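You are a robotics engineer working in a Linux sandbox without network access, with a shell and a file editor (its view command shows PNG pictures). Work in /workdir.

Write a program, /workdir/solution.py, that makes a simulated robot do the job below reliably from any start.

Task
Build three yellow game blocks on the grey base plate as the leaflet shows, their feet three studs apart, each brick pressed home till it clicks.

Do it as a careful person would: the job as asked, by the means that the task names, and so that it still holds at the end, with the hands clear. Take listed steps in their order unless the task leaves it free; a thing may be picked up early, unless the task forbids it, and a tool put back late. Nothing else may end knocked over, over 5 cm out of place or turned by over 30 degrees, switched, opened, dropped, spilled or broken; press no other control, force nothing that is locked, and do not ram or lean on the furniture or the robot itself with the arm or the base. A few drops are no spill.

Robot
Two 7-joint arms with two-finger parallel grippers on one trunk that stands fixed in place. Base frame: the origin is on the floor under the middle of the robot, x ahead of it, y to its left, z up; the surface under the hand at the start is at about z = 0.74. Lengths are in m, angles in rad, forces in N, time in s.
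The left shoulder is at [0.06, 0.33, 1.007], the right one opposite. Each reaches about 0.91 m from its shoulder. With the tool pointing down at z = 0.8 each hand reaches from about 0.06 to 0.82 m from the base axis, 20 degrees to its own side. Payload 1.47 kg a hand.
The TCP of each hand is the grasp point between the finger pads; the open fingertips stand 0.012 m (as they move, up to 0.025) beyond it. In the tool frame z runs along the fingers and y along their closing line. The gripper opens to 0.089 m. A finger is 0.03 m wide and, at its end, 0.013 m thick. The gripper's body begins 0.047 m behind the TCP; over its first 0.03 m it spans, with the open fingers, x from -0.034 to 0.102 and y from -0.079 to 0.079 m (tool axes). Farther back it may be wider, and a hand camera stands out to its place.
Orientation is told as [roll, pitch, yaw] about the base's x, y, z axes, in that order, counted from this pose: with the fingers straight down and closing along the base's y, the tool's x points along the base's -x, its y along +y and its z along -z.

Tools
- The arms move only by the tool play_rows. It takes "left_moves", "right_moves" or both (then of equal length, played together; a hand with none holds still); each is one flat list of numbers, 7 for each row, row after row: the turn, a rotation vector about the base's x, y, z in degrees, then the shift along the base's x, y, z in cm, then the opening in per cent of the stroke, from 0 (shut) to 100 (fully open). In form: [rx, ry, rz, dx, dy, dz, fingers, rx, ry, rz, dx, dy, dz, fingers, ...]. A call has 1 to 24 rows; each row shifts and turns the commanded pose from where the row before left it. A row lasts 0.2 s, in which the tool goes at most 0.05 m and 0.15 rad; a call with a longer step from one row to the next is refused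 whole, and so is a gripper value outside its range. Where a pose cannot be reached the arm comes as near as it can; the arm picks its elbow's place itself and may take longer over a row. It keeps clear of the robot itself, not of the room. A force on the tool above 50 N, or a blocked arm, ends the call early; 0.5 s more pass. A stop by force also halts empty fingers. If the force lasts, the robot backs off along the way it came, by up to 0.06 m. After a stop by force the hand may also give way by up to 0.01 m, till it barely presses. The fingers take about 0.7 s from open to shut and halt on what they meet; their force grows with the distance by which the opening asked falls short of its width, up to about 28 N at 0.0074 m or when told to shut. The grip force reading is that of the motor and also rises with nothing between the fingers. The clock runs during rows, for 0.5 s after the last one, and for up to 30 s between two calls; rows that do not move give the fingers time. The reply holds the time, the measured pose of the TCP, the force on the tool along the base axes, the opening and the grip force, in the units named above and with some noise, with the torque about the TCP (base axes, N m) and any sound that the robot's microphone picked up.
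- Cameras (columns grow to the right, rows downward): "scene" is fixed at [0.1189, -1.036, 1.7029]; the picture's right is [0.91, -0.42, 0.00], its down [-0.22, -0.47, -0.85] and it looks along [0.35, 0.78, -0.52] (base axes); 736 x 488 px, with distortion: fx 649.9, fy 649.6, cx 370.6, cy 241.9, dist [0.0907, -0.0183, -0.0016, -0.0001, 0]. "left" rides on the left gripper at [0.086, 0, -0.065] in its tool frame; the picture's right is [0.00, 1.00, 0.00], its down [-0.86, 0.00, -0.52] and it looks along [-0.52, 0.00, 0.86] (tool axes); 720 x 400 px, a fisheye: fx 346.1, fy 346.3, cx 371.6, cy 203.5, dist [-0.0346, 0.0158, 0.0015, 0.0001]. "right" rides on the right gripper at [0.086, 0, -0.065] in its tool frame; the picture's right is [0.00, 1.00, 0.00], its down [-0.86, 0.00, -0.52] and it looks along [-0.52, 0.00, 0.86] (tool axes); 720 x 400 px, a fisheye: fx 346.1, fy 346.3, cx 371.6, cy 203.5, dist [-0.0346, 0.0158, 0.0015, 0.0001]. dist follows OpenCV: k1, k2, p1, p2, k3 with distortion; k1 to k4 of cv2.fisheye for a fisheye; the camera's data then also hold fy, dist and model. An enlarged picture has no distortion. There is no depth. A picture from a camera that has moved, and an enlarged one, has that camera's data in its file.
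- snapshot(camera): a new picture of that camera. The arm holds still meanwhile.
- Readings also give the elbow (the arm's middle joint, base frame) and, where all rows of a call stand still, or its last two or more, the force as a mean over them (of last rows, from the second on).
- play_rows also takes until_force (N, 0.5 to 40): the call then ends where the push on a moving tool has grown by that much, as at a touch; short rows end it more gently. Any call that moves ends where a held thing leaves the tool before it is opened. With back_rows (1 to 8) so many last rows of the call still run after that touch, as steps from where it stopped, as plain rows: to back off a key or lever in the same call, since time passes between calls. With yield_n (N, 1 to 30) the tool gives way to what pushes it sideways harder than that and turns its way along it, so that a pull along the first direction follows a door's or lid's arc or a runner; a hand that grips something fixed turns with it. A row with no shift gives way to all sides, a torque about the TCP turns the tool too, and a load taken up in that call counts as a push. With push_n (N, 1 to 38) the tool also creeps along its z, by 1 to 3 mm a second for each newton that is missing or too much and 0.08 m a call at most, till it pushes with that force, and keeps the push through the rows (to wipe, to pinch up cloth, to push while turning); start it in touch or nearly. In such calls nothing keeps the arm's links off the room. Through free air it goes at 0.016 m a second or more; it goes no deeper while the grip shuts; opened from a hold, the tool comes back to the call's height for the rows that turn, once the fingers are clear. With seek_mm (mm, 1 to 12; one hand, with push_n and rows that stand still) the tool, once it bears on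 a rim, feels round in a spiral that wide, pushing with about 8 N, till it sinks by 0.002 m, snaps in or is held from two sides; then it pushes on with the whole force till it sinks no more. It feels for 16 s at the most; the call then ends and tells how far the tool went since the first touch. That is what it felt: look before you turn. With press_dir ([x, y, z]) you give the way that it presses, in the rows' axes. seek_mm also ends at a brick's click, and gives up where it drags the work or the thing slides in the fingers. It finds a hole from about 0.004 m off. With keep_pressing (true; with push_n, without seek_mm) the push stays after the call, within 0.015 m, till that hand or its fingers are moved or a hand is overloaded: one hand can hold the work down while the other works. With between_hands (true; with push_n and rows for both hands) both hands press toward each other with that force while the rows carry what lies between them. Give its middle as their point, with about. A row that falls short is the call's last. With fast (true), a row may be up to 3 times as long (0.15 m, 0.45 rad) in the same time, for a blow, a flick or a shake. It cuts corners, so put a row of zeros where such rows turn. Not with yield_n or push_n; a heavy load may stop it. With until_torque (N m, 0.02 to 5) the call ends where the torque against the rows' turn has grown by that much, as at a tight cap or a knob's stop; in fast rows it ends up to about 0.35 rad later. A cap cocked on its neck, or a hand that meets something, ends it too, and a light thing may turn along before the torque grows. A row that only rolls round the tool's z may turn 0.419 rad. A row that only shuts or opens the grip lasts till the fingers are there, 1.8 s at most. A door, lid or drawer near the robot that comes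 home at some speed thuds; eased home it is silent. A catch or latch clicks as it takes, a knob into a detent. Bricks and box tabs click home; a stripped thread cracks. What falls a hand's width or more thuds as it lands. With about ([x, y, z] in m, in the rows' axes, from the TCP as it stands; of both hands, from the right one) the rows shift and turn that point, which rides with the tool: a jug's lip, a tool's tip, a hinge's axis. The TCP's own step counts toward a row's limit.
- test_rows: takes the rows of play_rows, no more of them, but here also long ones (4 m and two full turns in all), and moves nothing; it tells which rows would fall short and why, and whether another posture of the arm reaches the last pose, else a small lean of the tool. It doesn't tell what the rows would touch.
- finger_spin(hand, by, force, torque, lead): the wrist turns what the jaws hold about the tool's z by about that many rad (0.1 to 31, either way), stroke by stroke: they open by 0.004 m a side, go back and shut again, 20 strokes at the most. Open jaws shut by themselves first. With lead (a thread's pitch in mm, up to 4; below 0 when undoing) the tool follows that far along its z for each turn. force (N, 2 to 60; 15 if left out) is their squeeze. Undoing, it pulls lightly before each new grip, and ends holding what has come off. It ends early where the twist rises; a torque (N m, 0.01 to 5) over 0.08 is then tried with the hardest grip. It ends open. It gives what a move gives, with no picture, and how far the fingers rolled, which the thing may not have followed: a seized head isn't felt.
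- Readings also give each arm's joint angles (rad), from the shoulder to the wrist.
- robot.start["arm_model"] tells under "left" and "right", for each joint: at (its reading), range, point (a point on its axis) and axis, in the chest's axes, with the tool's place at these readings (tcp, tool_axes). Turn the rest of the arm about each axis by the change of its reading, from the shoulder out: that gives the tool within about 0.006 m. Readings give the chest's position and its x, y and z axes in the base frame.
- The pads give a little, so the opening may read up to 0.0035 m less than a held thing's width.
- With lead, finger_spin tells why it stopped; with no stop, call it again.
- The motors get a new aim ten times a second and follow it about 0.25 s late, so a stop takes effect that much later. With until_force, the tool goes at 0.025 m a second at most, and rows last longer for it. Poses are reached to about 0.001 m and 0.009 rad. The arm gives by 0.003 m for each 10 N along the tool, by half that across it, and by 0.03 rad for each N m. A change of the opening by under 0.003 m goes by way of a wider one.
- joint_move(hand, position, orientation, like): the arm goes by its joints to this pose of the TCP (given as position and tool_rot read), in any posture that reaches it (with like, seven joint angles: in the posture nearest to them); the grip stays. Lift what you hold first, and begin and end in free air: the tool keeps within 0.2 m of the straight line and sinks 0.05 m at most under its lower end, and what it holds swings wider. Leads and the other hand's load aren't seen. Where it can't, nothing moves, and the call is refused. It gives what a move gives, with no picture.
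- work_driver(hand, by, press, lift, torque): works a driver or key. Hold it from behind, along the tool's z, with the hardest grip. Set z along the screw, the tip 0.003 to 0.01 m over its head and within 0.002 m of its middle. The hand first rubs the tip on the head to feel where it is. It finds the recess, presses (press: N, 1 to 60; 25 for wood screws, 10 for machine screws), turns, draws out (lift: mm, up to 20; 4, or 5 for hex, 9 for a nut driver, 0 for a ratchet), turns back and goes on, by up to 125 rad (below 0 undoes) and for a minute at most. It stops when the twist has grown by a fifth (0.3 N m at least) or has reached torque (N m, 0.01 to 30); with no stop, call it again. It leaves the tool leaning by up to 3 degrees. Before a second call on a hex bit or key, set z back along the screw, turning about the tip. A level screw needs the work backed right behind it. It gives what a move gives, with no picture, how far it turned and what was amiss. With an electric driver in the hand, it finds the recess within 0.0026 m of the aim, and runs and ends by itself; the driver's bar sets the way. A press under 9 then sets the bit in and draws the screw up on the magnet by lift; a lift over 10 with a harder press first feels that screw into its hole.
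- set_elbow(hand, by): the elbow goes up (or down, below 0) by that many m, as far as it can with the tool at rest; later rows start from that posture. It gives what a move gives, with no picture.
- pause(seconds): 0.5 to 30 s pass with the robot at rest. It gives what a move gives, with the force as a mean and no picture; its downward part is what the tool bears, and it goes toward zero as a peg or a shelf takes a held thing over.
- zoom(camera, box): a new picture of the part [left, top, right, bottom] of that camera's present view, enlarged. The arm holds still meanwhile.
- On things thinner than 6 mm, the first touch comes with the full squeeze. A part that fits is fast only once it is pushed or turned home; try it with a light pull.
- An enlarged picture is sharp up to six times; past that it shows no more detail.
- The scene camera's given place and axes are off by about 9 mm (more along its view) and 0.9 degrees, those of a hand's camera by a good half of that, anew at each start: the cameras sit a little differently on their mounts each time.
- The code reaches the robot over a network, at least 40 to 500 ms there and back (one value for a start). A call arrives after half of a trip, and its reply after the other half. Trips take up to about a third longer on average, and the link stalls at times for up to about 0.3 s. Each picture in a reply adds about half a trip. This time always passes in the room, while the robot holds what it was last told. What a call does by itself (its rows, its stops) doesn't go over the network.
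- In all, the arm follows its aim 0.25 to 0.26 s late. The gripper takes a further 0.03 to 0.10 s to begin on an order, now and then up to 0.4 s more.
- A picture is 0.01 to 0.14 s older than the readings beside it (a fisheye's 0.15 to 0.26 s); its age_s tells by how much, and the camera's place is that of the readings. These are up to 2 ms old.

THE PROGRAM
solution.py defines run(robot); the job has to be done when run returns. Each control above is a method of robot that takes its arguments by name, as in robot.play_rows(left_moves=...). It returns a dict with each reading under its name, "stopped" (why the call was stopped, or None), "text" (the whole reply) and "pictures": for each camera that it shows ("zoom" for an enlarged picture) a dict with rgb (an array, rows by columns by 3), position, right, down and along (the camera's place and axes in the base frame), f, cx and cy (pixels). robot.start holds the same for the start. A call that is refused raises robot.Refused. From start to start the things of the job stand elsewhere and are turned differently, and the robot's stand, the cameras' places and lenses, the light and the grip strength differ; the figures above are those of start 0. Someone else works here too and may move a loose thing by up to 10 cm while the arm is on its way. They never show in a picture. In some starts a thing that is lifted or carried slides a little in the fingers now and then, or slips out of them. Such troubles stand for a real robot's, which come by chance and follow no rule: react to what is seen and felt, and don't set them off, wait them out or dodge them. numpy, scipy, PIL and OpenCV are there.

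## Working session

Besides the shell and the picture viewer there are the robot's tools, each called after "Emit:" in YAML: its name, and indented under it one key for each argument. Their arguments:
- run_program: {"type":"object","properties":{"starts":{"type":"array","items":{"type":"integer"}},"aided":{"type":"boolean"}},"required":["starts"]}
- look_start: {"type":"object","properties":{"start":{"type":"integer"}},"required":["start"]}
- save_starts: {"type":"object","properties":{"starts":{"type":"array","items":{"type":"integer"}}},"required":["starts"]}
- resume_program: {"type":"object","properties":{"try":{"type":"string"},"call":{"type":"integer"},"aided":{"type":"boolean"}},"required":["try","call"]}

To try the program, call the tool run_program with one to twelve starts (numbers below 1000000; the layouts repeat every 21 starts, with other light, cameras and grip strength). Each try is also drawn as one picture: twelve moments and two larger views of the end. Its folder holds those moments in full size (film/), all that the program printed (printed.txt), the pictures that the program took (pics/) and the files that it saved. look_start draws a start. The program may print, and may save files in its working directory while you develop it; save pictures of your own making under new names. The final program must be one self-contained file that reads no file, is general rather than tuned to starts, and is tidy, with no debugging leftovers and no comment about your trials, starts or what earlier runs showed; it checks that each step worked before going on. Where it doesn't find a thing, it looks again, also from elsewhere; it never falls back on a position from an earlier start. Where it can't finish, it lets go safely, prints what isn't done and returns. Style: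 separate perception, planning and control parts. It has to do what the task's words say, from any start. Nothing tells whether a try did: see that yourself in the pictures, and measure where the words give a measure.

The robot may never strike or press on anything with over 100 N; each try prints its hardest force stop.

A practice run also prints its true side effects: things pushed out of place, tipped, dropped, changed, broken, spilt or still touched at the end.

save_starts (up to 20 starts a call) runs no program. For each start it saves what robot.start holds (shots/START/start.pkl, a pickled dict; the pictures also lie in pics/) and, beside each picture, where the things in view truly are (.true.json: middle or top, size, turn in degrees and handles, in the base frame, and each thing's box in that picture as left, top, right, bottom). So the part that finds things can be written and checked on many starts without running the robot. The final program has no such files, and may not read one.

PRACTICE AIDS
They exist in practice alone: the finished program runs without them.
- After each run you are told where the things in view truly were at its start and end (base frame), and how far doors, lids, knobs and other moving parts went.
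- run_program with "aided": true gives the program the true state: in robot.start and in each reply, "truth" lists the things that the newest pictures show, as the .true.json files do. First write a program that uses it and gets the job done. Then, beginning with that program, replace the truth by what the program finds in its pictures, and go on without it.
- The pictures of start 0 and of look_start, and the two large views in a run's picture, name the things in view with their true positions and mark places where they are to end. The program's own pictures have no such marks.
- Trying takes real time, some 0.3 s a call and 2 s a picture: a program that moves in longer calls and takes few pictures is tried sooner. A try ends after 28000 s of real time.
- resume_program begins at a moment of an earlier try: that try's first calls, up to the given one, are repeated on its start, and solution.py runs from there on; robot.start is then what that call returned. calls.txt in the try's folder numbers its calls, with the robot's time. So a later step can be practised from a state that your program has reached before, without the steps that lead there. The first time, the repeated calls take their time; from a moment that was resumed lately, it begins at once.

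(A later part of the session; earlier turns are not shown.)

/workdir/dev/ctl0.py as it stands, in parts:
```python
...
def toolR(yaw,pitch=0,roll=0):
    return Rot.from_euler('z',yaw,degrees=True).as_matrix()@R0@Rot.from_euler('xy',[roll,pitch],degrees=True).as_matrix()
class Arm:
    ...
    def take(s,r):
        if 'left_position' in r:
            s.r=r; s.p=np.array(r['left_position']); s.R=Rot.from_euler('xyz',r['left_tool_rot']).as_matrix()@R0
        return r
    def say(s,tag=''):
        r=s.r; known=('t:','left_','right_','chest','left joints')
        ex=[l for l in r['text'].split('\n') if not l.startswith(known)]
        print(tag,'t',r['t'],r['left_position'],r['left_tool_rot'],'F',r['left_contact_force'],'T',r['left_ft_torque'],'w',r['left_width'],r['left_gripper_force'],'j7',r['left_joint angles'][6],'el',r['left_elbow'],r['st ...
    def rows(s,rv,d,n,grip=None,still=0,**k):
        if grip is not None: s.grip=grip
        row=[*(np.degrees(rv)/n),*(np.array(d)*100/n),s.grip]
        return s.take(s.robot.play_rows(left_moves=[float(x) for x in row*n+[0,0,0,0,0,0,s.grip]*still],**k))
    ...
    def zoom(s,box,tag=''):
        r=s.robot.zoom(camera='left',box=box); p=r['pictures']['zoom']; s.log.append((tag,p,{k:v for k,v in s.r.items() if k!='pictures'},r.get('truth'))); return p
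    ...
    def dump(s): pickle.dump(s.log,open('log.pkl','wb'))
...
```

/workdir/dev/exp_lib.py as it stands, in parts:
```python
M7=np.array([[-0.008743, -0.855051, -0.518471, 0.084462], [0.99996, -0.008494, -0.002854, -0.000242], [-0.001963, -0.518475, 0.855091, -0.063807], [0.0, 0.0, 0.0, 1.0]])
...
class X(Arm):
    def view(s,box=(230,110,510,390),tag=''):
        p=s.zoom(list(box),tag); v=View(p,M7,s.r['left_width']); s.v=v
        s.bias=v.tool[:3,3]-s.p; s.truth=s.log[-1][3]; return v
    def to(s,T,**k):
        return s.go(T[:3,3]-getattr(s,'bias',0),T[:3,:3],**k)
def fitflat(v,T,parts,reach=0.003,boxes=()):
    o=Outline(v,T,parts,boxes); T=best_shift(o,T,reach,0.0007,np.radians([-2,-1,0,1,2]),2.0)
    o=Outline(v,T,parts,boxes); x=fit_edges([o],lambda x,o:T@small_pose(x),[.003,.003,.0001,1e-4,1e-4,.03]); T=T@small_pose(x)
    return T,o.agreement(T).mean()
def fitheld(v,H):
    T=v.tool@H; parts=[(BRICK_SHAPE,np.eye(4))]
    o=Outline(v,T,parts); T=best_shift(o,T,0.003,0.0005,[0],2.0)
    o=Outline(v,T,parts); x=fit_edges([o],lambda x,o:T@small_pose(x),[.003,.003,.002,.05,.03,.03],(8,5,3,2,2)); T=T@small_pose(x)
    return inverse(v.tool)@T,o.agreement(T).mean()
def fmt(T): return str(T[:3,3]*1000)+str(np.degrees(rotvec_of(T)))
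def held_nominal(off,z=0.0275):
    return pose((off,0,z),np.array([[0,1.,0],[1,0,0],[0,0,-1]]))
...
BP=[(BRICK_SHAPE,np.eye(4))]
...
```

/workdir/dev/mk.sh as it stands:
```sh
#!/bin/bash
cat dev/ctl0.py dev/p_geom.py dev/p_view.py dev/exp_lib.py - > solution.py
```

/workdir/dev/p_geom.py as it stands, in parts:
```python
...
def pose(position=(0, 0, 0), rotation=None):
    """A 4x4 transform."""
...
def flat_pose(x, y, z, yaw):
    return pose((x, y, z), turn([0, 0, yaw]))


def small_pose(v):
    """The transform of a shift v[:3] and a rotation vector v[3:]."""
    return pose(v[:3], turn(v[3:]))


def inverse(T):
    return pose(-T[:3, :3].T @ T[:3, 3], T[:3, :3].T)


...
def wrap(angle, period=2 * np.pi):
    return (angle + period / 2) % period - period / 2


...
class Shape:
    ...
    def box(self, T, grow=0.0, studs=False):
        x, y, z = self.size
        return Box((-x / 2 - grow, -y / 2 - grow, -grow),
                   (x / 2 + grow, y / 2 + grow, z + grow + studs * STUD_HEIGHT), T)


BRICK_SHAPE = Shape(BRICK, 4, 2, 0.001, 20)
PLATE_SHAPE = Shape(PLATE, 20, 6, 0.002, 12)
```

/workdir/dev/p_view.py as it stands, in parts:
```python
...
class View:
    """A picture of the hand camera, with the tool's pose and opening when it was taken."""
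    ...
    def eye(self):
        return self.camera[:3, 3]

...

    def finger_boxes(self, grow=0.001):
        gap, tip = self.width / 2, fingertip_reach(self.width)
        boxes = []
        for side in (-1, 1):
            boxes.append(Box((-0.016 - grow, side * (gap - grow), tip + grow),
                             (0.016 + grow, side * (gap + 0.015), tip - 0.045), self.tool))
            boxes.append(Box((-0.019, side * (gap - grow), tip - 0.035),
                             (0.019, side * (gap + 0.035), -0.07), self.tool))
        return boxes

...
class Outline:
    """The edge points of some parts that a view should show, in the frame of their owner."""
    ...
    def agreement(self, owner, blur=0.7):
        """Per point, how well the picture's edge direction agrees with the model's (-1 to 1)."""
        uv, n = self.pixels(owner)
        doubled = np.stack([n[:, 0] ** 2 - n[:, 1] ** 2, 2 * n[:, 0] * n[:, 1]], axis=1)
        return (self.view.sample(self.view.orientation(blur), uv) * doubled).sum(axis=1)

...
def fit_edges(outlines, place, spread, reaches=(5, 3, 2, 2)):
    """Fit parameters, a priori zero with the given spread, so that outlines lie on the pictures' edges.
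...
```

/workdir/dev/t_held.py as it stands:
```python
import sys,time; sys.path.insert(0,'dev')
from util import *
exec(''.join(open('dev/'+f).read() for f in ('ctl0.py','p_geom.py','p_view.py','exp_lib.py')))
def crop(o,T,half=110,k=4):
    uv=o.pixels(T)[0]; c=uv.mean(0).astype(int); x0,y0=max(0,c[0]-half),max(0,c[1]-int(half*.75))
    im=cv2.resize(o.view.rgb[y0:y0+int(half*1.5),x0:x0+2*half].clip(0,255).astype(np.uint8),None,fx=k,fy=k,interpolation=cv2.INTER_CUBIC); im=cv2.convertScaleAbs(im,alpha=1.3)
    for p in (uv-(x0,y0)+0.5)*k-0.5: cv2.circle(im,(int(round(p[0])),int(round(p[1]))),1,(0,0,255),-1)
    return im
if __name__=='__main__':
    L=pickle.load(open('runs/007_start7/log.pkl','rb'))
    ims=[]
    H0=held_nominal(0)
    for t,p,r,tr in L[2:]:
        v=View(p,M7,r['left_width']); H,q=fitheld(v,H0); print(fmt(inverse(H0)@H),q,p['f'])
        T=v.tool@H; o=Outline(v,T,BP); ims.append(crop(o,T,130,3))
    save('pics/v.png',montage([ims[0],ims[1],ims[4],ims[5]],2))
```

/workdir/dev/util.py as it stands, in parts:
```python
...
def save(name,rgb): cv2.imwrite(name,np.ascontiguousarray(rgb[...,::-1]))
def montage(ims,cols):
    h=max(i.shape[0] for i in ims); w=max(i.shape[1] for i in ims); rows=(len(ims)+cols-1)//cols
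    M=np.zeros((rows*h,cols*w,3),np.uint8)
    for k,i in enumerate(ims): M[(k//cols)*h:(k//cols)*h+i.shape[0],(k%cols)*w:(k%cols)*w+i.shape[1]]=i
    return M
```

View /workdir/pics/v.png

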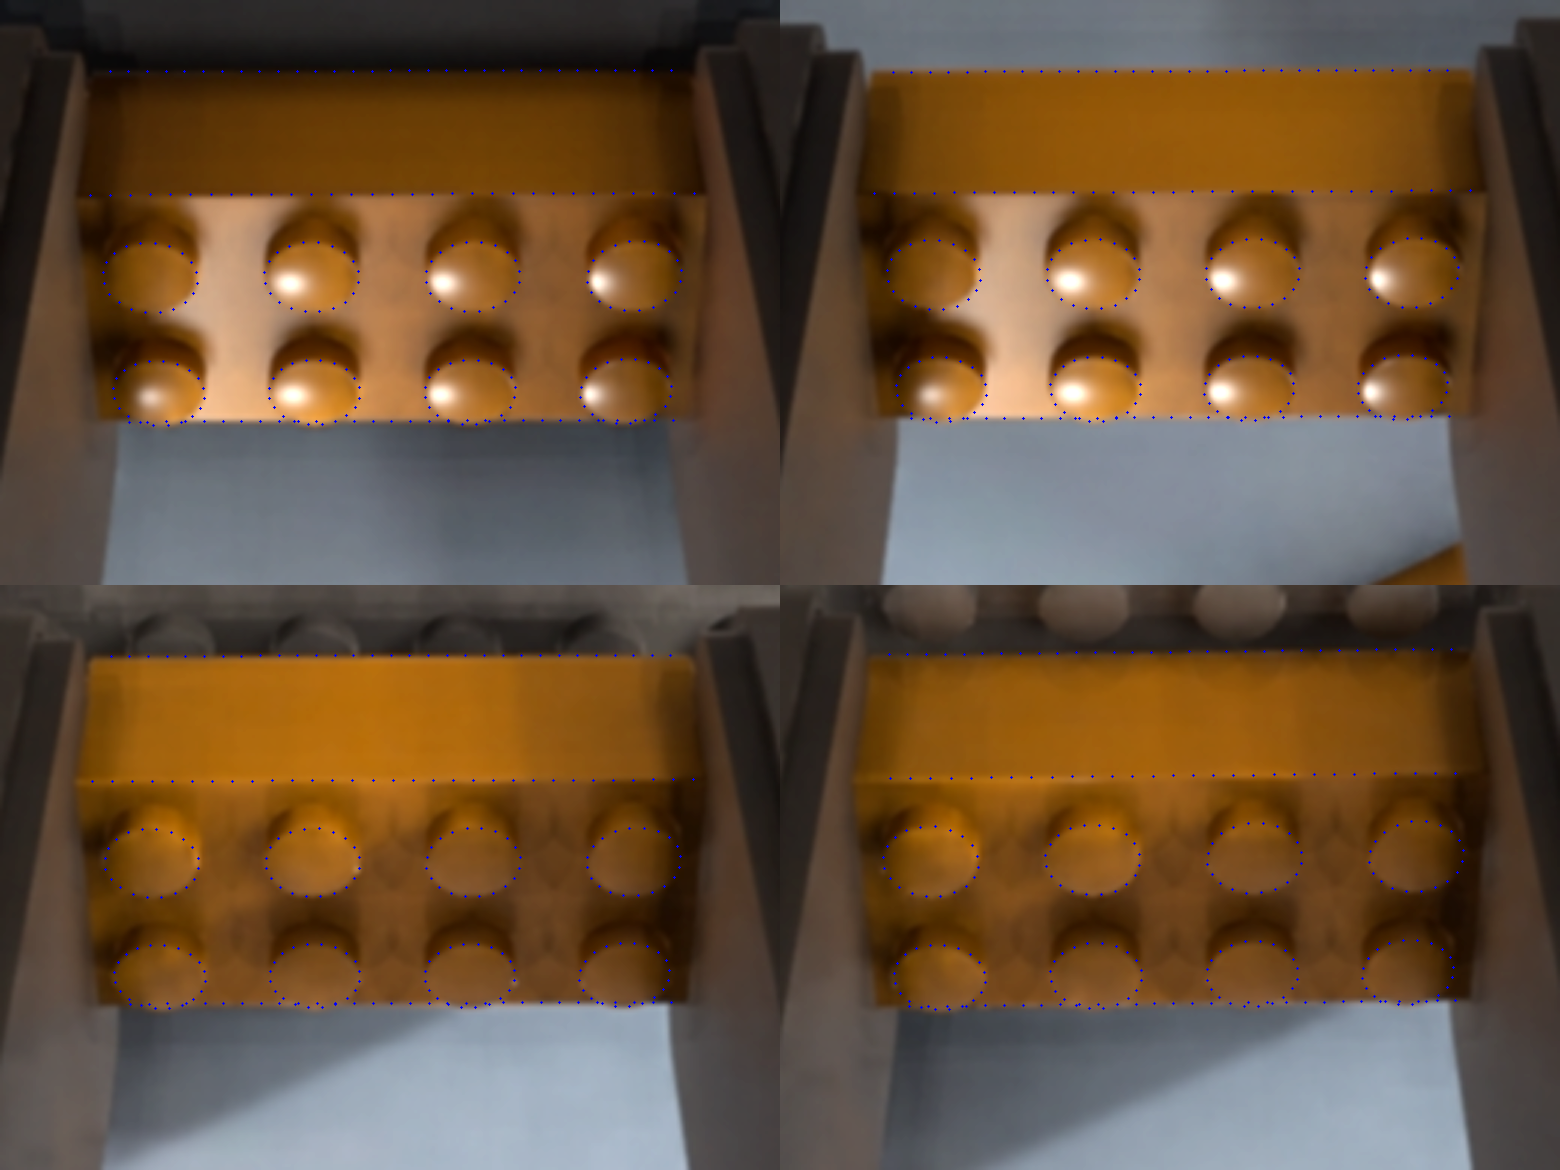

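```bash
cd /workdir; dev/mk.sh <<'EOF'
def run(robot):
    a=X(robot); a.grip=0
    for k in range(10):
        a.rows(np.zeros(3),[0,0,-0.001],1,still=3); a.say('dn')
        if abs(a.r['left_contact_force'][2])>36: break
    print(a.r.keys())
    v=a.view()
    a.rows(np.zeros(3),[0,0,0.012],6,still=3); a.say('up');v=a.view()
    a.rows(np.zeros(3),[0,0,0.012],6,still=3); a.say('up');v=a.view(); print([t for t in a.truth if 'plate' in t['name']])
    a.dump()
EOF
```

```text
(no output)
```

Emit:
resume_program:
  try: "runs/007_start7"
  call: 34
  aided: true

```text
start 7: the program ran to its end; ended at 66 s after 15 calls; force stops 0; side effects: block set is still touched; block set is still touched; picture: runs/008_start7/film.png
truly, at the start (base frame, m): grey base plate middle [0.536, 0.332, 0.742], turned 91.0 degrees; yellow two-by-four brick middle [0.599, 0.202, 0.746], turned -159.0 degrees; yellow two-by-four brick middle [0.6, 0.357, 0.746], turned 77.0 degrees; yellow two-by-four brick middle [0.659, 0.389, 0.746], turned -117.0 degrees; yellow two-by-four brick middle [0.742, 0.534, 0.746], turned 20.0 degrees; yellow two-by-four brick middle [0.679, 0.476, 0.746], turned -176.0 degrees; yellow two-by-four brick middle [0.455, 0.15, 0.746], turned -77.0 degrees; yellow two-by-four brick middle [0.447, 0.267, 0.746], turned -18.0 degrees; yellow two-by-four brick middle [0.493, 0.471, 0.746], turned 11.0 degrees; yellow two-by-four brick middle [0.667, 0.264, 0.746], turned -42.0 degrees; yellow two-by-four brick middle [0.515, 0.522, 0.746], turned -41.0 degrees; yellow two-by-four brick middle [0.762, 0.467, 0.746], turned -28.0 degrees; yellow two-by-four brick middle [0.693, 0.15, 0.746], turned -67.0 degrees; yellow two-by-four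 brick middle [0.599, 0.281, 0.746], turned 165.0 degrees; yellow two-by-four brick middle [0.678, 0.314, 0.746], turned 88.0 degrees; yellow two-by-four brick middle [0.736, 0.299, 0.746], turned 43.0 degrees
truly, at the end (base frame, m): grey base plate middle [0.535, 0.331, 0.748], turned 92.0 degrees; yellow two-by-four brick middle [0.599, 0.202, 0.746], turned -159.0 degrees; yellow two-by-four brick middle [0.6, 0.357, 0.746], turned 77.0 degrees; yellow two-by-four brick middle [0.659, 0.389, 0.746], turned -117.0 degrees; yellow two-by-four brick middle [0.742, 0.534, 0.746], turned 20.0 degrees; yellow two-by-four brick middle [0.679, 0.476, 0.746], turned -176.0 degrees; yellow two-by-four brick middle [0.455, 0.15, 0.746], turned -77.0 degrees; yellow two-by-four brick middle [0.447, 0.267, 0.746], turned -18.0 degrees; yellow two-by-four brick middle [0.493, 0.471, 0.746], turned 11.0 degrees; yellow two-by-four brick middle [0.667, 0.264, 0.746], turned -42.0 degrees; yellow two-by-four brick middle [0.515, 0.522, 0.746], turned -41.0 degrees; yellow two-by-four brick middle [0.762, 0.467, 0.746], turned -28.0 degrees; yellow two-by-four brick middle [0.693, 0.15, 0.746], turned -67.0 degrees; yellow two-by-four brick middle [0.528, 0.275, 0.755], turned 92.0 degrees; yellow two-by-four brick middle [0.678, 0.314, 0.746], turned 88.0 degrees; yellow two-by-four brick middle [0.736, 0.299, 0.746], turned 43.0 degrees
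dn t 48.1 [0.5302, 0.275, 0.7702] [0.003, 0.014, -3.112] F [-3.0, 1.2, 18.3] T [0.04, 0.11, 0.02] w 0.0316 20.1 j7 0.279 el [0.2091, 0.344, 1.2631] None []
dn t 49.5 [0.5306, 0.2749, 0.7699] [0.002, 0.012, -3.11] F [-6.3, 2.6, 23.5] T [0.08, 0.13, -0.01] w 0.0316 20.2 j7 0.284 el [0.2091, 0.344, 1.2631] None []
dn t 51.0 [0.5306, 0.2749, 0.7699] [0.002, 0.016, -3.11] F [-5.9, 2.2, 25.6] T [0.11, 0.11, 0.04] w 0.0316 19.8 j7 0.286 el [0.2091, 0.344, 1.2631] None []
dn t 52.4 [0.5307, 0.2749, 0.7698] [0.002, 0.014, -3.11] F [-6.5, 0.9, 26.9] T [0.09, 0.2, 0.04] w 0.0316 19.4 j7 0.284 el [0.212, 0.3413, 1.2612] None []
dn t 53.8 [0.5309, 0.2748, 0.7697] [0.002, 0.014, -3.11] F [-6.8, 1.3, 26.8] T [0.09, 0.19, 0.01] w 0.0316 19.7 j7 0.284 el [0.212, 0.3413, 1.2612] None []
dn t 55.2 [0.5311, 0.2748, 0.7697] [0.002, 0.014, -3.11] F [-9.4, 1.4, 29.5] T [0.09, 0.26, 0.05] w 0.0316 20.1 j7 0.284 el [0.212, 0.3413, 1.2612] None []
dn t 56.6 [0.5314, 0.2747, 0.7699] [0.004, 0.016, -3.11] F [-6.6, 0.9, 30.4] T [0.12, 0.24, 0.04] w 0.0316 20.0 j7 0.284 el [0.212, 0.3413, 1.2612] None []
dn t 58.0 [0.5324, 0.2745, 0.7695] [0.002, 0.014, -3.11] F [-10.0, 1.7, 35.5] T [0.09, 0.36, 0.03] w 0.0316 20.1 j7 0.284 el [0.21, 0.3432, 1.2624] None []
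dn t 59.5 [0.5327, 0.2745, 0.7695] [0.002, 0.014, -3.11] F [-9.0, 0.3, 35.2] T [0.1, 0.31, 0.09] w 0.0316 20.0 j7 0.284 el [0.21, 0.3432, 1.2624] None []
dn t 60.9 [0.5328, 0.2744, 0.7695] [0.002, 0.016, -3.11] F [-8.4, 1.3, 37.5] T [0.18, 0.37, 0.01] w 0.0316 20.0 j7 0.286 el [0.21, 0.3432, 1.2624] None []
dict_keys(['stopped', 'text', 't', 'left_position', 'left_tool_rot', 'left_contact_force', 'left_mean force', 'left_ft_torque', 'left_width', 'left_gripper_force', 'left_joint angles', 'left_elbow', 'right_position', 'right_tool_rot', 'right_contact_force', 'right_mean force', 'right_ft_torque', 'right_width', 'right_gripper_force', 'right_joint angles', 'right_elbow', "left joints allow a turn about the tool's z of", 'chest position', 'chest axes', 'truth', 'pictures'])
up t 63.5 [0.532, 0.2747, 0.7695] [0.002, 0.016, -3.11] F [0.8, -1.2, 10.8] T [0.31, 0.04, 0.01] w 0.0316 19.9 j7 0.284 el [0.2108, 0.3424, 1.2629] None []
up t 66.1 [0.528, 0.2753, 0.775] [0.005, 0.005, -3.11] F [0.0, 0.0, -0.4] T [0.01, 0.01, 0.02] w 0.0316 19.8 j7 0.269 el [0.2022, 0.3434, 1.2673] None []
[{'name': 'grey base plate', 'centre': [0.535, 0.331, 0.748], 'size': [0.16, 0.048, 0.005], 'yaw': 92.0, 'tilt': 0, 'foot_top_z': [0.745, 0.75]}]
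```

```bash
cd /workdir; python3 - <<'EOF'
s=open('dev/ctl0.py').read()
s=s.replace("""ex=[l for l in r['text'].split('\\n') if not l.startswith(known)]""","""known=('t:','chest','left joints','right joints','right_','left_position','left_tool_rot','left_contact_force','left_ft_torque','left_width','left_gripper_force','left_joint','left_elbow','left_mean'); ex=[l for l in r['text'].split('\\n') if not l.startswith(known)]""")
s=s.replace("""r['left_gripper_force'],'j7',r['left_joint angles'][6],'el',r['left_elbow'],""","")
open('dev/ctl0.py','w').write(s)
EOF
dev/mk.sh <<'EOF'
def run(robot):
    a=X(robot); a.grip=0
    a.rows(np.zeros(3),[0,0,-0.005],5,until_force=3); a.say('touch')
    a.rows(np.zeros(3),[0,0,0],10,push_n=25,seek_mm=2); a.say('seek'); print(a.r['text']); print(a.r.keys())
    v=a.view()
    a.rows(np.zeros(3),[0,0,0],10,push_n=35); a.say('push'); 
    v=a.view()
    a.rows(np.zeros(3),[0,0,0],2); a.say('still'); 
    a.rows(np.zeros(3),[0,0,0],4,grip=44); a.say('open'); 
    a.rows(np.zeros(3),[0,0,0.02],4,still=3); a.say('up');v=a.view(); print([t for t in a.truth if t['centre'][2]!=0.746])
    a.dump()
EOF
```

```text
(no output)
```

Emit:
resume_program:
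  try: "runs/007_start7"
  call: 20
  aided: true

```text
start 7: the program ran to its end; ended at 55 s after 9 calls; force stops 0; side effects: block set is still touched; picture: runs/009_start7/film.png
truly, at the start (base frame, m): grey base plate middle [0.536, 0.332, 0.742], turned 91.0 degrees; yellow two-by-four brick middle [0.599, 0.202, 0.746], turned -159.0 degrees; yellow two-by-four brick middle [0.6, 0.357, 0.746], turned 77.0 degrees; yellow two-by-four brick middle [0.659, 0.389, 0.746], turned -117.0 degrees; yellow two-by-four brick middle [0.742, 0.534, 0.746], turned 20.0 degrees; yellow two-by-four brick middle [0.679, 0.476, 0.746], turned -176.0 degrees; yellow two-by-four brick middle [0.455, 0.15, 0.746], turned -77.0 degrees; yellow two-by-four brick middle [0.447, 0.267, 0.746], turned -18.0 degrees; yellow two-by-four brick middle [0.493, 0.471, 0.746], turned 11.0 degrees; yellow two-by-four brick middle [0.667, 0.264, 0.746], turned -42.0 degrees; yellow two-by-four brick middle [0.515, 0.522, 0.746], turned -41.0 degrees; yellow two-by-four brick middle [0.762, 0.467, 0.746], turned -28.0 degrees; yellow two-by-four brick middle [0.693, 0.15, 0.746], turned -67.0 degrees; yellow two-by-four brick middle [0.599, 0.281, 0.746], turned 165.0 degrees; yellow two-by-four brick middle [0.678, 0.314, 0.746], turned 88.0 degrees; yellow two-by-four brick middle [0.736, 0.299, 0.746], turned 43.0 degrees
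truly, at the end (base frame, m): grey base plate middle [0.535, 0.335, 0.742], turned 88.0 degrees; yellow two-by-four brick middle [0.599, 0.202, 0.746], turned -159.0 degrees; yellow two-by-four brick middle [0.6, 0.357, 0.746], turned 77.0 degrees; yellow two-by-four brick middle [0.659, 0.389, 0.746], turned -117.0 degrees; yellow two-by-four brick middle [0.742, 0.534, 0.746], turned 20.0 degrees; yellow two-by-four brick middle [0.679, 0.476, 0.746], turned -176.0 degrees; yellow two-by-four brick middle [0.455, 0.15, 0.746], turned -77.0 degrees; yellow two-by-four brick middle [0.447, 0.267, 0.746], turned -18.0 degrees; yellow two-by-four brick middle [0.493, 0.471, 0.746], turned 11.0 degrees; yellow two-by-four brick middle [0.667, 0.264, 0.746], turned -42.0 degrees; yellow two-by-four brick middle [0.515, 0.522, 0.746], turned -41.0 degrees; yellow two-by-four brick middle [0.762, 0.467, 0.746], turned -28.0 degrees; yellow two-by-four brick middle [0.693, 0.15, 0.746], turned -67.0 degrees; yellow two-by-four brick middle [0.527, 0.278, 0.75], turned 92.0 degrees; yellow two-by-four brick middle [0.678, 0.314, 0.746], turned 88.0 degrees; yellow two-by-four brick middle [0.736, 0.299, 0.746], turned 43.0 degrees
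ked; the commanded pose now lies on the row's line, as far along as the tool got"]
seek t 45.9 [0.5286, 0.2779, 0.7719] [0.003, 0.007, -3.129] F [-2.9, -1.2, 9.4] T [0.03, 0.09, 0.0] w 0.0316 None ['the left tool went since the first touch: [-0.0016, 0.0023, -0.0002]']
t: 45.9
left_position: [0.5286, 0.2779, 0.7719]
left_tool_rot: [0.003, 0.007, -3.129]
left_contact_force: [-2.9, -1.2, 9.4]
left_mean force: [-0.31, 0.0, 7.92]
left_ft_torque: [0.03, 0.09, 0.0]
left_width: 0.0316
left_gripper_force: 19.5
left_joint angles: [-0.173, 0.349, 0.278, 2.241, -0.171, 0.564, 0.244]
left_elbow: [0.2092, 0.34, 1.2645]
right_position: [0.4181, -0.3309, 1.0486]
right_tool_rot: [0.0, 0.0, 0.0]
right_contact_force: [-0.4, -0.5, -0.7]
right_mean force: [-0.02, -0.02, 0.02]
right_ft_torque: [0.0, 0.02, 0.01]
right_width: 0.089
right_gripper_force: 0.0
right_joint angles: [0.243, -0.421, -0.199, 2.206, -0.084, 1.349, -3.063]
right_elbow: [-0.0073, -0.3575, 1.2974]
left joints allow a turn about the tool's z of: [3.84, -3.665]
the left tool went since the first touch: [-0.0016, 0.0023, -0.0002]
chest position: [-0.0002, -0.0002, 1.0071]
chest axes: [[1.0, 0.0, 0.0002], [0.0, 1.0, 0.0001], [-0.0002, -0.0001, 1.0]]
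dict_keys(['stopped', 'text', 't', 'left_position', 'left_tool_rot', 'left_contact_force', 'left_mean force', 'left_ft_torque', 'left_width', 'left_gripper_force', 'left_joint angles', 'left_elbow', 'right_position', 'right_tool_rot', 'right_contact_force', 'right_mean force', 'right_ft_torque', 'right_width', 'right_gripper_force', 'right_joint angles', 'right_elbow', "left joints allow a turn about the tool's z of", 'the left tool went since the first touch', 'chest position', 'chest axes', 'truth', 'pictures'])
push t 48.7 [0.5346, 0.2783, 0.77] [0.005, 0.023, -3.105] F [-4.7, -0.5, 34.5] T [0.11, 0.32, 0.0] w 0.0316 None []
still t 50.0 [0.5347, 0.2783, 0.77] [0.005, 0.023, -3.105] F [-4.8, -0.6, 34.1] T [0.12, 0.29, 0.02] w 0.0316 None []
open t 52.6 [0.5354, 0.2783, 0.7701] [0.005, 0.023, -3.105] F [0.3, 0.2, 0.4] T [0.01, 0.01, 0.02] w 0.0394 None []
up t 54.6 [0.5272, 0.2782, 0.7695] [0.007, 0.007, -3.105] F [-0.2, -0.5, 0.6] T [0.06, -0.04, 0.0] w 0.0394 None []
[{'name': 'grey base plate', 'centre': [0.535, 0.335, 0.742], 'size': [0.16, 0.048, 0.005], 'yaw': 88.0, 'tilt': 0, 'foot_top_z': [0.74, 0.745]}, {'name': 'yellow two-by-four brick', 'centre': [0.527, 0.278, 0.75], 'size': [0.032, 0.016, 0.011], 'yaw': 92.0, 'tilt': 0, 'foot_top_z': [0.745, 0.756]}]
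```

```bash
cd /workdir; head -2 runs/009_start7/printed.txt | cut -c1-500; sed -i 's/def finger_boxes(self, grow=0.001):/def finger_boxes(self, grow=-0.0008):/' dev/p_view.py; cat > dev/t2.py <<'EOF'
import sys; sys.path.insert(0,'dev')
from t_held import *
H0=held_nominal(0); ims=[]
for run,sl in (('007',slice(2,None)),('008',slice(0,None)),('009',slice(0,None))):
    L=pickle.load(open(f'runs/{run}_start7/log.pkl','rb'))
    for t,p,r,tr in L[sl]:
        v=View(p,M7,r['left_width']); H,q=fitheld(v,H0); H,q=fitheld(v,H); s='%s H %s %.2f'%(run,fmt(inverse(H0)@H),q)
        pl=[x for x in tr if 'plate' in x['name']]
        if pl:
            P=flat_pose(*pl[0]['centre'][:2],pl[0]['centre'][2]-0.0022,np.radians(pl[0]['yaw'])); bx=[BRICK_SHAPE.box(v.tool@H,0.001,True)]; pp=[(PLATE_SHAPE,np.eye(4))]
            P,q=fitflat(v,P,pp,boxes=bx); o=Outline(v,P,pp,bx); x=fit_edges([o],lambda x,o:P@small_pose(x),[.003]*3+[.03]*3); P=P@small_pose(x)
            s+=' rel '+fmt(inverse(P@flat_pose(-0.056,0.008,0.0032,0))@v.tool@H)+' Pz %.2f'%(P[2,3]*1000)
        print(s); T=v.tool@H; o=Outline(v,T,BP); ims.append(crop(o,T,150,2))
save('pics/v.png',montage(ims[5:],3))
EOF
python3 dev/t2.py
```

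```text
touch t 28.7 [0.529, 0.2751, 0.772] [0.009, 0.006, -3.103] F [0.5, 0.2, 0.2] T [-0.02, 0.0, 0.02] w 0.0316 stopped in row 5 (left hand): the force on the tool changed by as much as was asked; the commanded pose now lies on the row's line, as far along as the tool got ["stopped in row 5 (left hand): the force on the tool changed by as much as was asked; the commanded pose now lies on the row's line, as far along as the tool got"]
seek t 45.9 [0.5286, 0.2779, 0.7719] [0.003, 0.007, -3.129] F [-2.9, -1.2, 9.4] T [0.03, 0.09, 0.0] w 0.0316 None ['the left tool went since the first touch: [-0.0016, 0.0023, -0.0002]']
007 H [ 0.03  0.15 -0.04][-1.17 -0.43  0.06] 0.77 rel [  4.35 -69.22  -2.68][  -1.04   -0.19 -106.86] Pz 739.34
007 H [-0.07 -1.22 -1.33][-1.59 -0.11 -0.18] 0.76 rel [  4.02 -68.08  26.54][  -0.97    0.56 -107.11] Pz 739.12
007 H [-0.1  -0.48 -0.85][-0.24  0.04 -0.57] 0.70 rel [-0.51 -1.2   6.88][  0.99   2.36 179.43] Pz 739.67
007 H [-0.09 -0.44 -0.8 ][-0.47 -0.02 -0.51] 0.70 rel [ 0.42 -0.87  4.24][ -0.15   0.17 179.99] Pz 739.68
007 H [-0.11 -0.46 -0.84][-0.24  0.08 -0.58] 0.71 rel [-0.25  1.2   4.36][  -0.67   -1.14 -179.54] Pz 739.98
007 H [-0.11 -0.94  0.4 ][-1.57  0.38 -0.21] 0.71 rel [-0.53  0.1   0.47][   0.11    1.1  -179.75] Pz 739.73
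008 H [-0.01 -1.69  0.5 ][-0.86 -0.49  0.13] 0.72 rel [-0.09  1.41 -0.56][  -1.     -0.27 -179.79] Pz 739.84
008 H [-0.03 -1.65  0.5 ][-0.68 -0.48  0.16] 0.71 rel [-0.05  1.39 -0.55][  -1.01   -0.52 -179.79] Pz 739.82
008 H [-0.02 -2.03  0.16][-0.85 -0.32  0.06] 0.70 rel [-0.05  1.78 -0.82][  -0.75    0.57 -179.89] Pz 744.88
009 H [-0.08 -1.09 -0.78][-0.78  0.12  0.06] 0.70 rel [-0.78  0.65  0.49][  -0.21    0.38 -177.13] Pz 739.96
009 H [-0.08 -1.48  1.33][-1.51  0.11  0.13] 0.71 rel [-0.61  0.2   0.5 ][  -0.37    0.25 -175.96] Pz 739.78
009 H [-0.31 -0.98  2.99][-1.46  0.86 -0.43] 0.76 rel [-0.42 -0.97  1.62][   0.64    1.4  -176.59] Pz 739.86
```

View /workdir/pics/v.png

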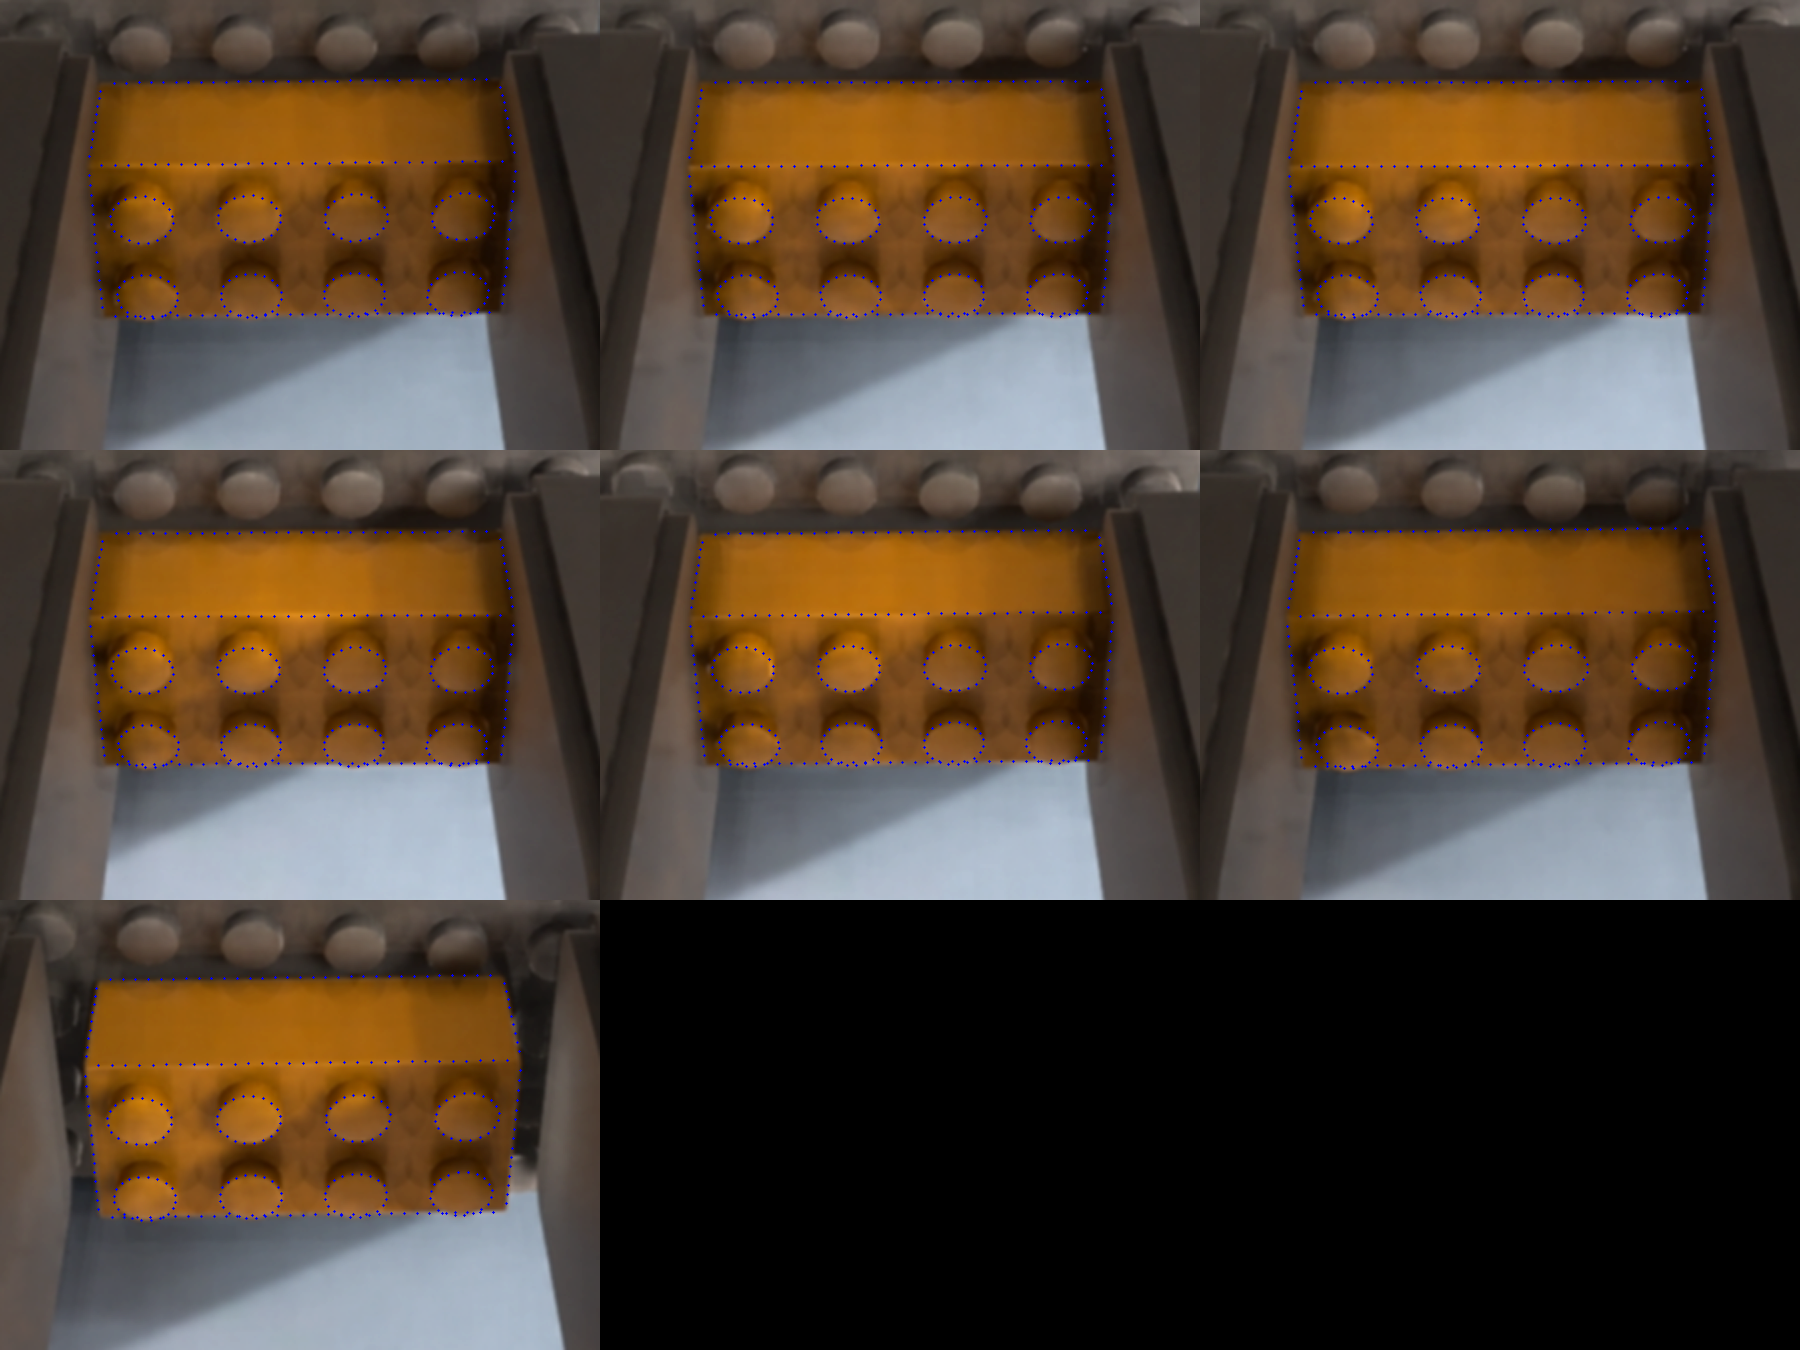

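```bash
cd /workdir; cat >> dev/exp_lib.py <<'EOF'
PP=[(PLATE_SHAPE,np.eye(4))]
def measure(a,P,slot,yaws=(-180,-100,-260)):
    vs=[]
    for y in yaws:
        a.to(pose((P@slot)[:3,3]+[0,0,0.05],toolR(y)),grip=100,still=3); vs.append(a.view())
    B=P@slot; bx=[BRICK_SHAPE.box(B,0.002,True)]
    P,q=fitflat(vs[0],P,PP,boxes=bx); oo=[Outline(v,P,PP,bx) for v in vs]; x=fit_edges(oo,lambda x,o:P@small_pose(x),[.003]*3+[.03]*3); P=P@small_pose(x)
    B=P@slot; oo=[Outline(v,B,BP) for v in vs]; x=fit_edges(oo,lambda x,o:B@small_pose(x),[.003]*3+[.05]*3,(8,6,4,3,2,2))
    print('measured rel',fmt(small_pose(x)),[round(float(o.agreement(B@small_pose(x)).mean()),2) for o in oo],'P',fmt(P))
    print([(t['centre'],t['foot_top_z']) for t in a.truth if t['centre'][2]!=0.746]); return P
EOF
dev/mk.sh <<'EOF'
def run(robot):
    a=X(robot); a.grip=0
    a.rows(np.zeros(3),[0,0,-0.005],5,until_force=3); a.say('touch')
    v=a.view(); print(fmt(inverse(held_nominal(0))@fitheld(v,held_nominal(0))[0]))
    for f in (8,12,15,18,21,25):
        a.rows(np.zeros(3),[0,0,0],8,push_n=f,keep_pressing=True); a.say('push%d'%f); print(a.r.get('left_mean force'))
        r=robot.zoom(camera='left',box=[230,110,510,390]); print(r['text']);v=View(r['pictures']['zoom'],M7,0.032); print(fmt(inverse(held_nominal(0))@fitheld(v,held_nominal(0))[0]))
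    a.rows(np.zeros(3),[0,0,0],5,push_n=2); a.say('relax')
    a.rows(np.zeros(3),[0,0,0],4,grip=44); a.say('open'); 
    a.rows(np.zeros(3),[0,0,0.03],4,still=3); a.say('up')
    P=flat_pose(0.537,0.331,0.7398,np.radians(91.4)); slot=flat_pose(-0.056,0.008,0.0032,0)
    measure(a,P,slot)
    a.dump()
EOF
```

```text
(no output)
```

Emit:
resume_program:
  try: "runs/007_start7"
  call: 20
  aided: true

```text
start 7: the program ran to its end; ended at 60 s after 23 calls; force stops 0; side effects: none; picture: runs/010_start7/film.png
truly, at the start (base frame, m): grey base plate middle [0.536, 0.332, 0.742], turned 91.0 degrees; yellow two-by-four brick middle [0.599, 0.202, 0.746], turned -159.0 degrees; yellow two-by-four brick middle [0.6, 0.357, 0.746], turned 77.0 degrees; yellow two-by-four brick middle [0.659, 0.389, 0.746], turned -117.0 degrees; yellow two-by-four brick middle [0.742, 0.534, 0.746], turned 20.0 degrees; yellow two-by-four brick middle [0.679, 0.476, 0.746], turned -176.0 degrees; yellow two-by-four brick middle [0.455, 0.15, 0.746], turned -77.0 degrees; yellow two-by-four brick middle [0.447, 0.267, 0.746], turned -18.0 degrees; yellow two-by-four brick middle [0.493, 0.471, 0.746], turned 11.0 degrees; yellow two-by-four brick middle [0.667, 0.264, 0.746], turned -42.0 degrees; yellow two-by-four brick middle [0.515, 0.522, 0.746], turned -41.0 degrees; yellow two-by-four brick middle [0.762, 0.467, 0.746], turned -28.0 degrees; yellow two-by-four brick middle [0.693, 0.15, 0.746], turned -67.0 degrees; yellow two-by-four brick middle [0.599, 0.281, 0.746], turned 165.0 degrees; yellow two-by-four brick middle [0.678, 0.314, 0.746], turned 88.0 degrees; yellow two-by-four brick middle [0.736, 0.299, 0.746], turned 43.0 degrees
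truly, at the end (base frame, m): grey base plate middle [0.535, 0.332, 0.742], turned 91.0 degrees; yellow two-by-four brick middle [0.599, 0.202, 0.746], turned -159.0 degrees; yellow two-by-four brick middle [0.6, 0.357, 0.746], turned 77.0 degrees; yellow two-by-four brick middle [0.659, 0.389, 0.746], turned -117.0 degrees; yellow two-by-four brick middle [0.742, 0.534, 0.746], turned 20.0 degrees; yellow two-by-four brick middle [0.455, 0.15, 0.746], turned -77.0 degrees; yellow two-by-four brick middle [0.447, 0.267, 0.746], turned -18.0 degrees; yellow two-by-four brick middle [0.493, 0.471, 0.746], turned 11.0 degrees; yellow two-by-four brick middle [0.667, 0.264, 0.746], turned -42.0 degrees; yellow two-by-four brick middle [0.515, 0.522, 0.746], turned -41.0 degrees; yellow two-by-four brick middle [0.762, 0.467, 0.746], turned -28.0 degrees; yellow two-by-four brick middle [0.693, 0.15, 0.746], turned -67.0 degrees; yellow two-by-four brick middle [0.529, 0.276, 0.751], turned 92.0 degrees; yellow two-by-four brick middle [0.678, 0.314, 0.746], turned 88.0 degrees; yellow two-by-four brick middle [0.736, 0.299, 0.746], turned 43.0 degrees; pin cap middle [0.56, 0.082, 0.752], turned 90.0 degrees
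02, 0.01, 0.0] w 0.0316 stopped in row 4 (left hand): the force on the tool changed by as much as was asked; the commanded pose now lies on the row's line, as far along as the tool got ["stopped in row 4 (left hand): the force on the tool changed by as much as was asked; the commanded pose now lies on the row's line, as far along as the tool got"]
[-0.09 -1.26 -1.  ][-1.05  0.01 -0.12]
push8 t 31.4 [0.53, 0.2749, 0.7721] [0.005, 0.007, -3.101] F [-1.8, -0.7, 7.2] T [0.09, 0.1, 0.02] w 0.0316 None ['left_still pressing with: 8']
[-1.67, 0.18, 7.49]
2.13 times; it has an f, cx and cy of its own
[-0.08 -0.94 -0.67][-0.98  0.02 -0.  ]
push12 t 34.0 [0.5306, 0.2749, 0.772] [0.007, 0.01, -3.103] F [-2.2, 0.1, 13.1] T [0.09, 0.12, 0.03] w 0.0316 None ['left_still pressing with: 12']
[-2.42, -0.09, 11.93]
2.13 times; it has an f, cx and cy of its own
[-0.06 -1.07 -0.69][-1.09  0.12  0.13]
push15 t 36.6 [0.5307, 0.2749, 0.772] [0.007, 0.01, -3.103] F [-4.4, 0.8, 15.3] T [0.1, 0.12, 0.01] w 0.0316 None ['left_still pressing with: 15']
[-3.94, 0.4, 14.78]
2.13 times; it has an f, cx and cy of its own
[-0.08 -1.14 -0.72][-1.16  0.17  0.11]
push18 t 39.1 [0.5311, 0.2748, 0.7715] [0.005, 0.014, -3.103] F [-3.3, 0.1, 17.1] T [0.04, 0.08, 0.03] w 0.0316 None ['left_still pressing with: 18']
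[-4.27, 0.48, 17.54]
2.13 times; it has an f, cx and cy of its own
[-0.07 -1.2  -0.22][-1.56  0.21  0.08]
push21 t 41.8 [0.5314, 0.2744, 0.7708] [0.003, 0.014, -3.105] F [-6.4, 0.8, 22.5] T [0.08, 0.14, -0.03] w 0.0316 None ['left_still pressing with: 21']
[-5.42, 0.56, 20.5]
2.13 times; it has an f, cx and cy of its own
[-0.1  -1.4   0.39][-1.8   0.26  0.12]
push25 t 44.4 [0.5317, 0.2744, 0.7706] [0.003, 0.014, -3.105] F [-7.7, 1.3, 24.2] T [0.07, 0.23, 0.02] w 0.0316 None ['left_still pressing with: 25']
[-6.98, 0.83, 24.41]
2.13 times; it has an f, cx and cy of its own
[-0.07 -1.48  0.52][-1.55  0.09  0.12]
relax t 46.4 [0.5283, 0.2751, 0.7707] [0.005, 0.007, -3.104] F [-0.3, 0.7, 2.9] T [0.0, -0.01, -0.02] w 0.0316 None []
open t 48.0 [0.5284, 0.2748, 0.7695] [0.005, 0.007, -3.104] F [0.1, -0.8, 0.4] T [-0.03, 0.0, 0.0] w 0.0388 None []
up t 50.0 [0.529, 0.2747, 0.7986] [0.005, 0.007, -3.104] F [-0.3, 0.5, -0.1] T [0.0, 0.0, -0.01] w 0.0388 None []
measured rel [-0.49 -0.9   1.68][ 0.84 -0.46  1.35] [0.79, 0.77, 0.79] P [534.06 332.15 739.79][ 0.07 -0.11 91.13]
[([0.535, 0.332, 0.742], [0.74, 0.745]), ([0.529, 0.276, 0.751], [0.745, 0.756]), ([0.56, 0.082, 0.752], [0.746, 0.758])]
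```

```bash
cd /workdir; head -12 runs/010_start7/printed.txt | cut -c1-200
```

```text
touch t 28.6 [0.5289, 0.275, 0.772] [0.009, 0.005, -3.102] F [0.4, 0.9, -0.3] T [0.02, 0.01, 0.0] w 0.0316 stopped in row 4 (left hand): the force on the tool changed by as much as was asked; the comm
[-0.09 -1.26 -1.  ][-1.05  0.01 -0.12]
push8 t 31.4 [0.53, 0.2749, 0.7721] [0.005, 0.007, -3.101] F [-1.8, -0.7, 7.2] T [0.09, 0.1, 0.02] w 0.0316 None ['left_still pressing with: 8']
[-1.67, 0.18, 7.49]
2.13 times; it has an f, cx and cy of its own
[-0.08 -0.94 -0.67][-0.98  0.02 -0.  ]
push12 t 34.0 [0.5306, 0.2749, 0.772] [0.007, 0.01, -3.103] F [-2.2, 0.1, 13.1] T [0.09, 0.12, 0.03] w 0.0316 None ['left_still pressing with: 12']
[-2.42, -0.09, 11.93]
2.13 times; it has an f, cx and cy of its own
[-0.06 -1.07 -0.69][-1.09  0.12  0.13]
push15 t 36.6 [0.5307, 0.2749, 0.772] [0.007, 0.01, -3.103] F [-4.4, 0.8, 15.3] T [0.1, 0.12, 0.01] w 0.0316 None ['left_still pressing with: 15']
[-3.94, 0.4, 14.78]
```

```bash
cd /workdir
dev/mk.sh <<'EOF'
def run(robot):
    a=X(robot); a.grip=0
    a.rows(np.zeros(3),[0,0,0.03],3,still=2)
    rng=np.random.default_rng(0)
    for name,k in (('plain',{}),('yield',dict(yield_n=30)),('yieldslow',dict(yield_n=30))):
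        base=a.p.copy(); cmd=np.zeros(3); E=[]; ycmd=0; y0=a.r['left_tool_rot'][2]
        for i in range(14):
            d=rng.uniform(-2.5,2.5,3)-cmd*0.7; dy=rng.uniform(-0.012,0.012)-0.7*ycmd; cmd=cmd+d; ycmd+=dy
            a.rows([0,0,dy],d/1000,4 if name=='yieldslow' else 1,still=1,**k); e=(a.p-base)*1000-cmd
            E.append([*e,1000*wrap(a.r['left_tool_rot'][2]-y0-ycmd),*(1000*np.array(a.r['left_tool_rot'][:2])),np.linalg.norm(d)])
        print(name); print(np.array(E).T.round(1))
    E=[]
    for i in range(8):
        d=rng.uniform(-2.5,2.5,3)/1000; dy=rng.uniform(-0.012,0.012)
        try:
            a.take(robot.joint_move(hand='left',position=list(base+d),orientation=[0,0,y0+dy],like=a.r['left_joint angles']))
        except robot.Refused as ex: print(ex); break
        E.append([*((a.p-base-d)*1000),1000*wrap(a.r['left_tool_rot'][2]-y0-dy),*(1000*np.array(a.r['left_tool_rot'][:2])),a.r['t']])
    print(np.array(E).T.round(1))
EOF
```

```text
(no output)
```

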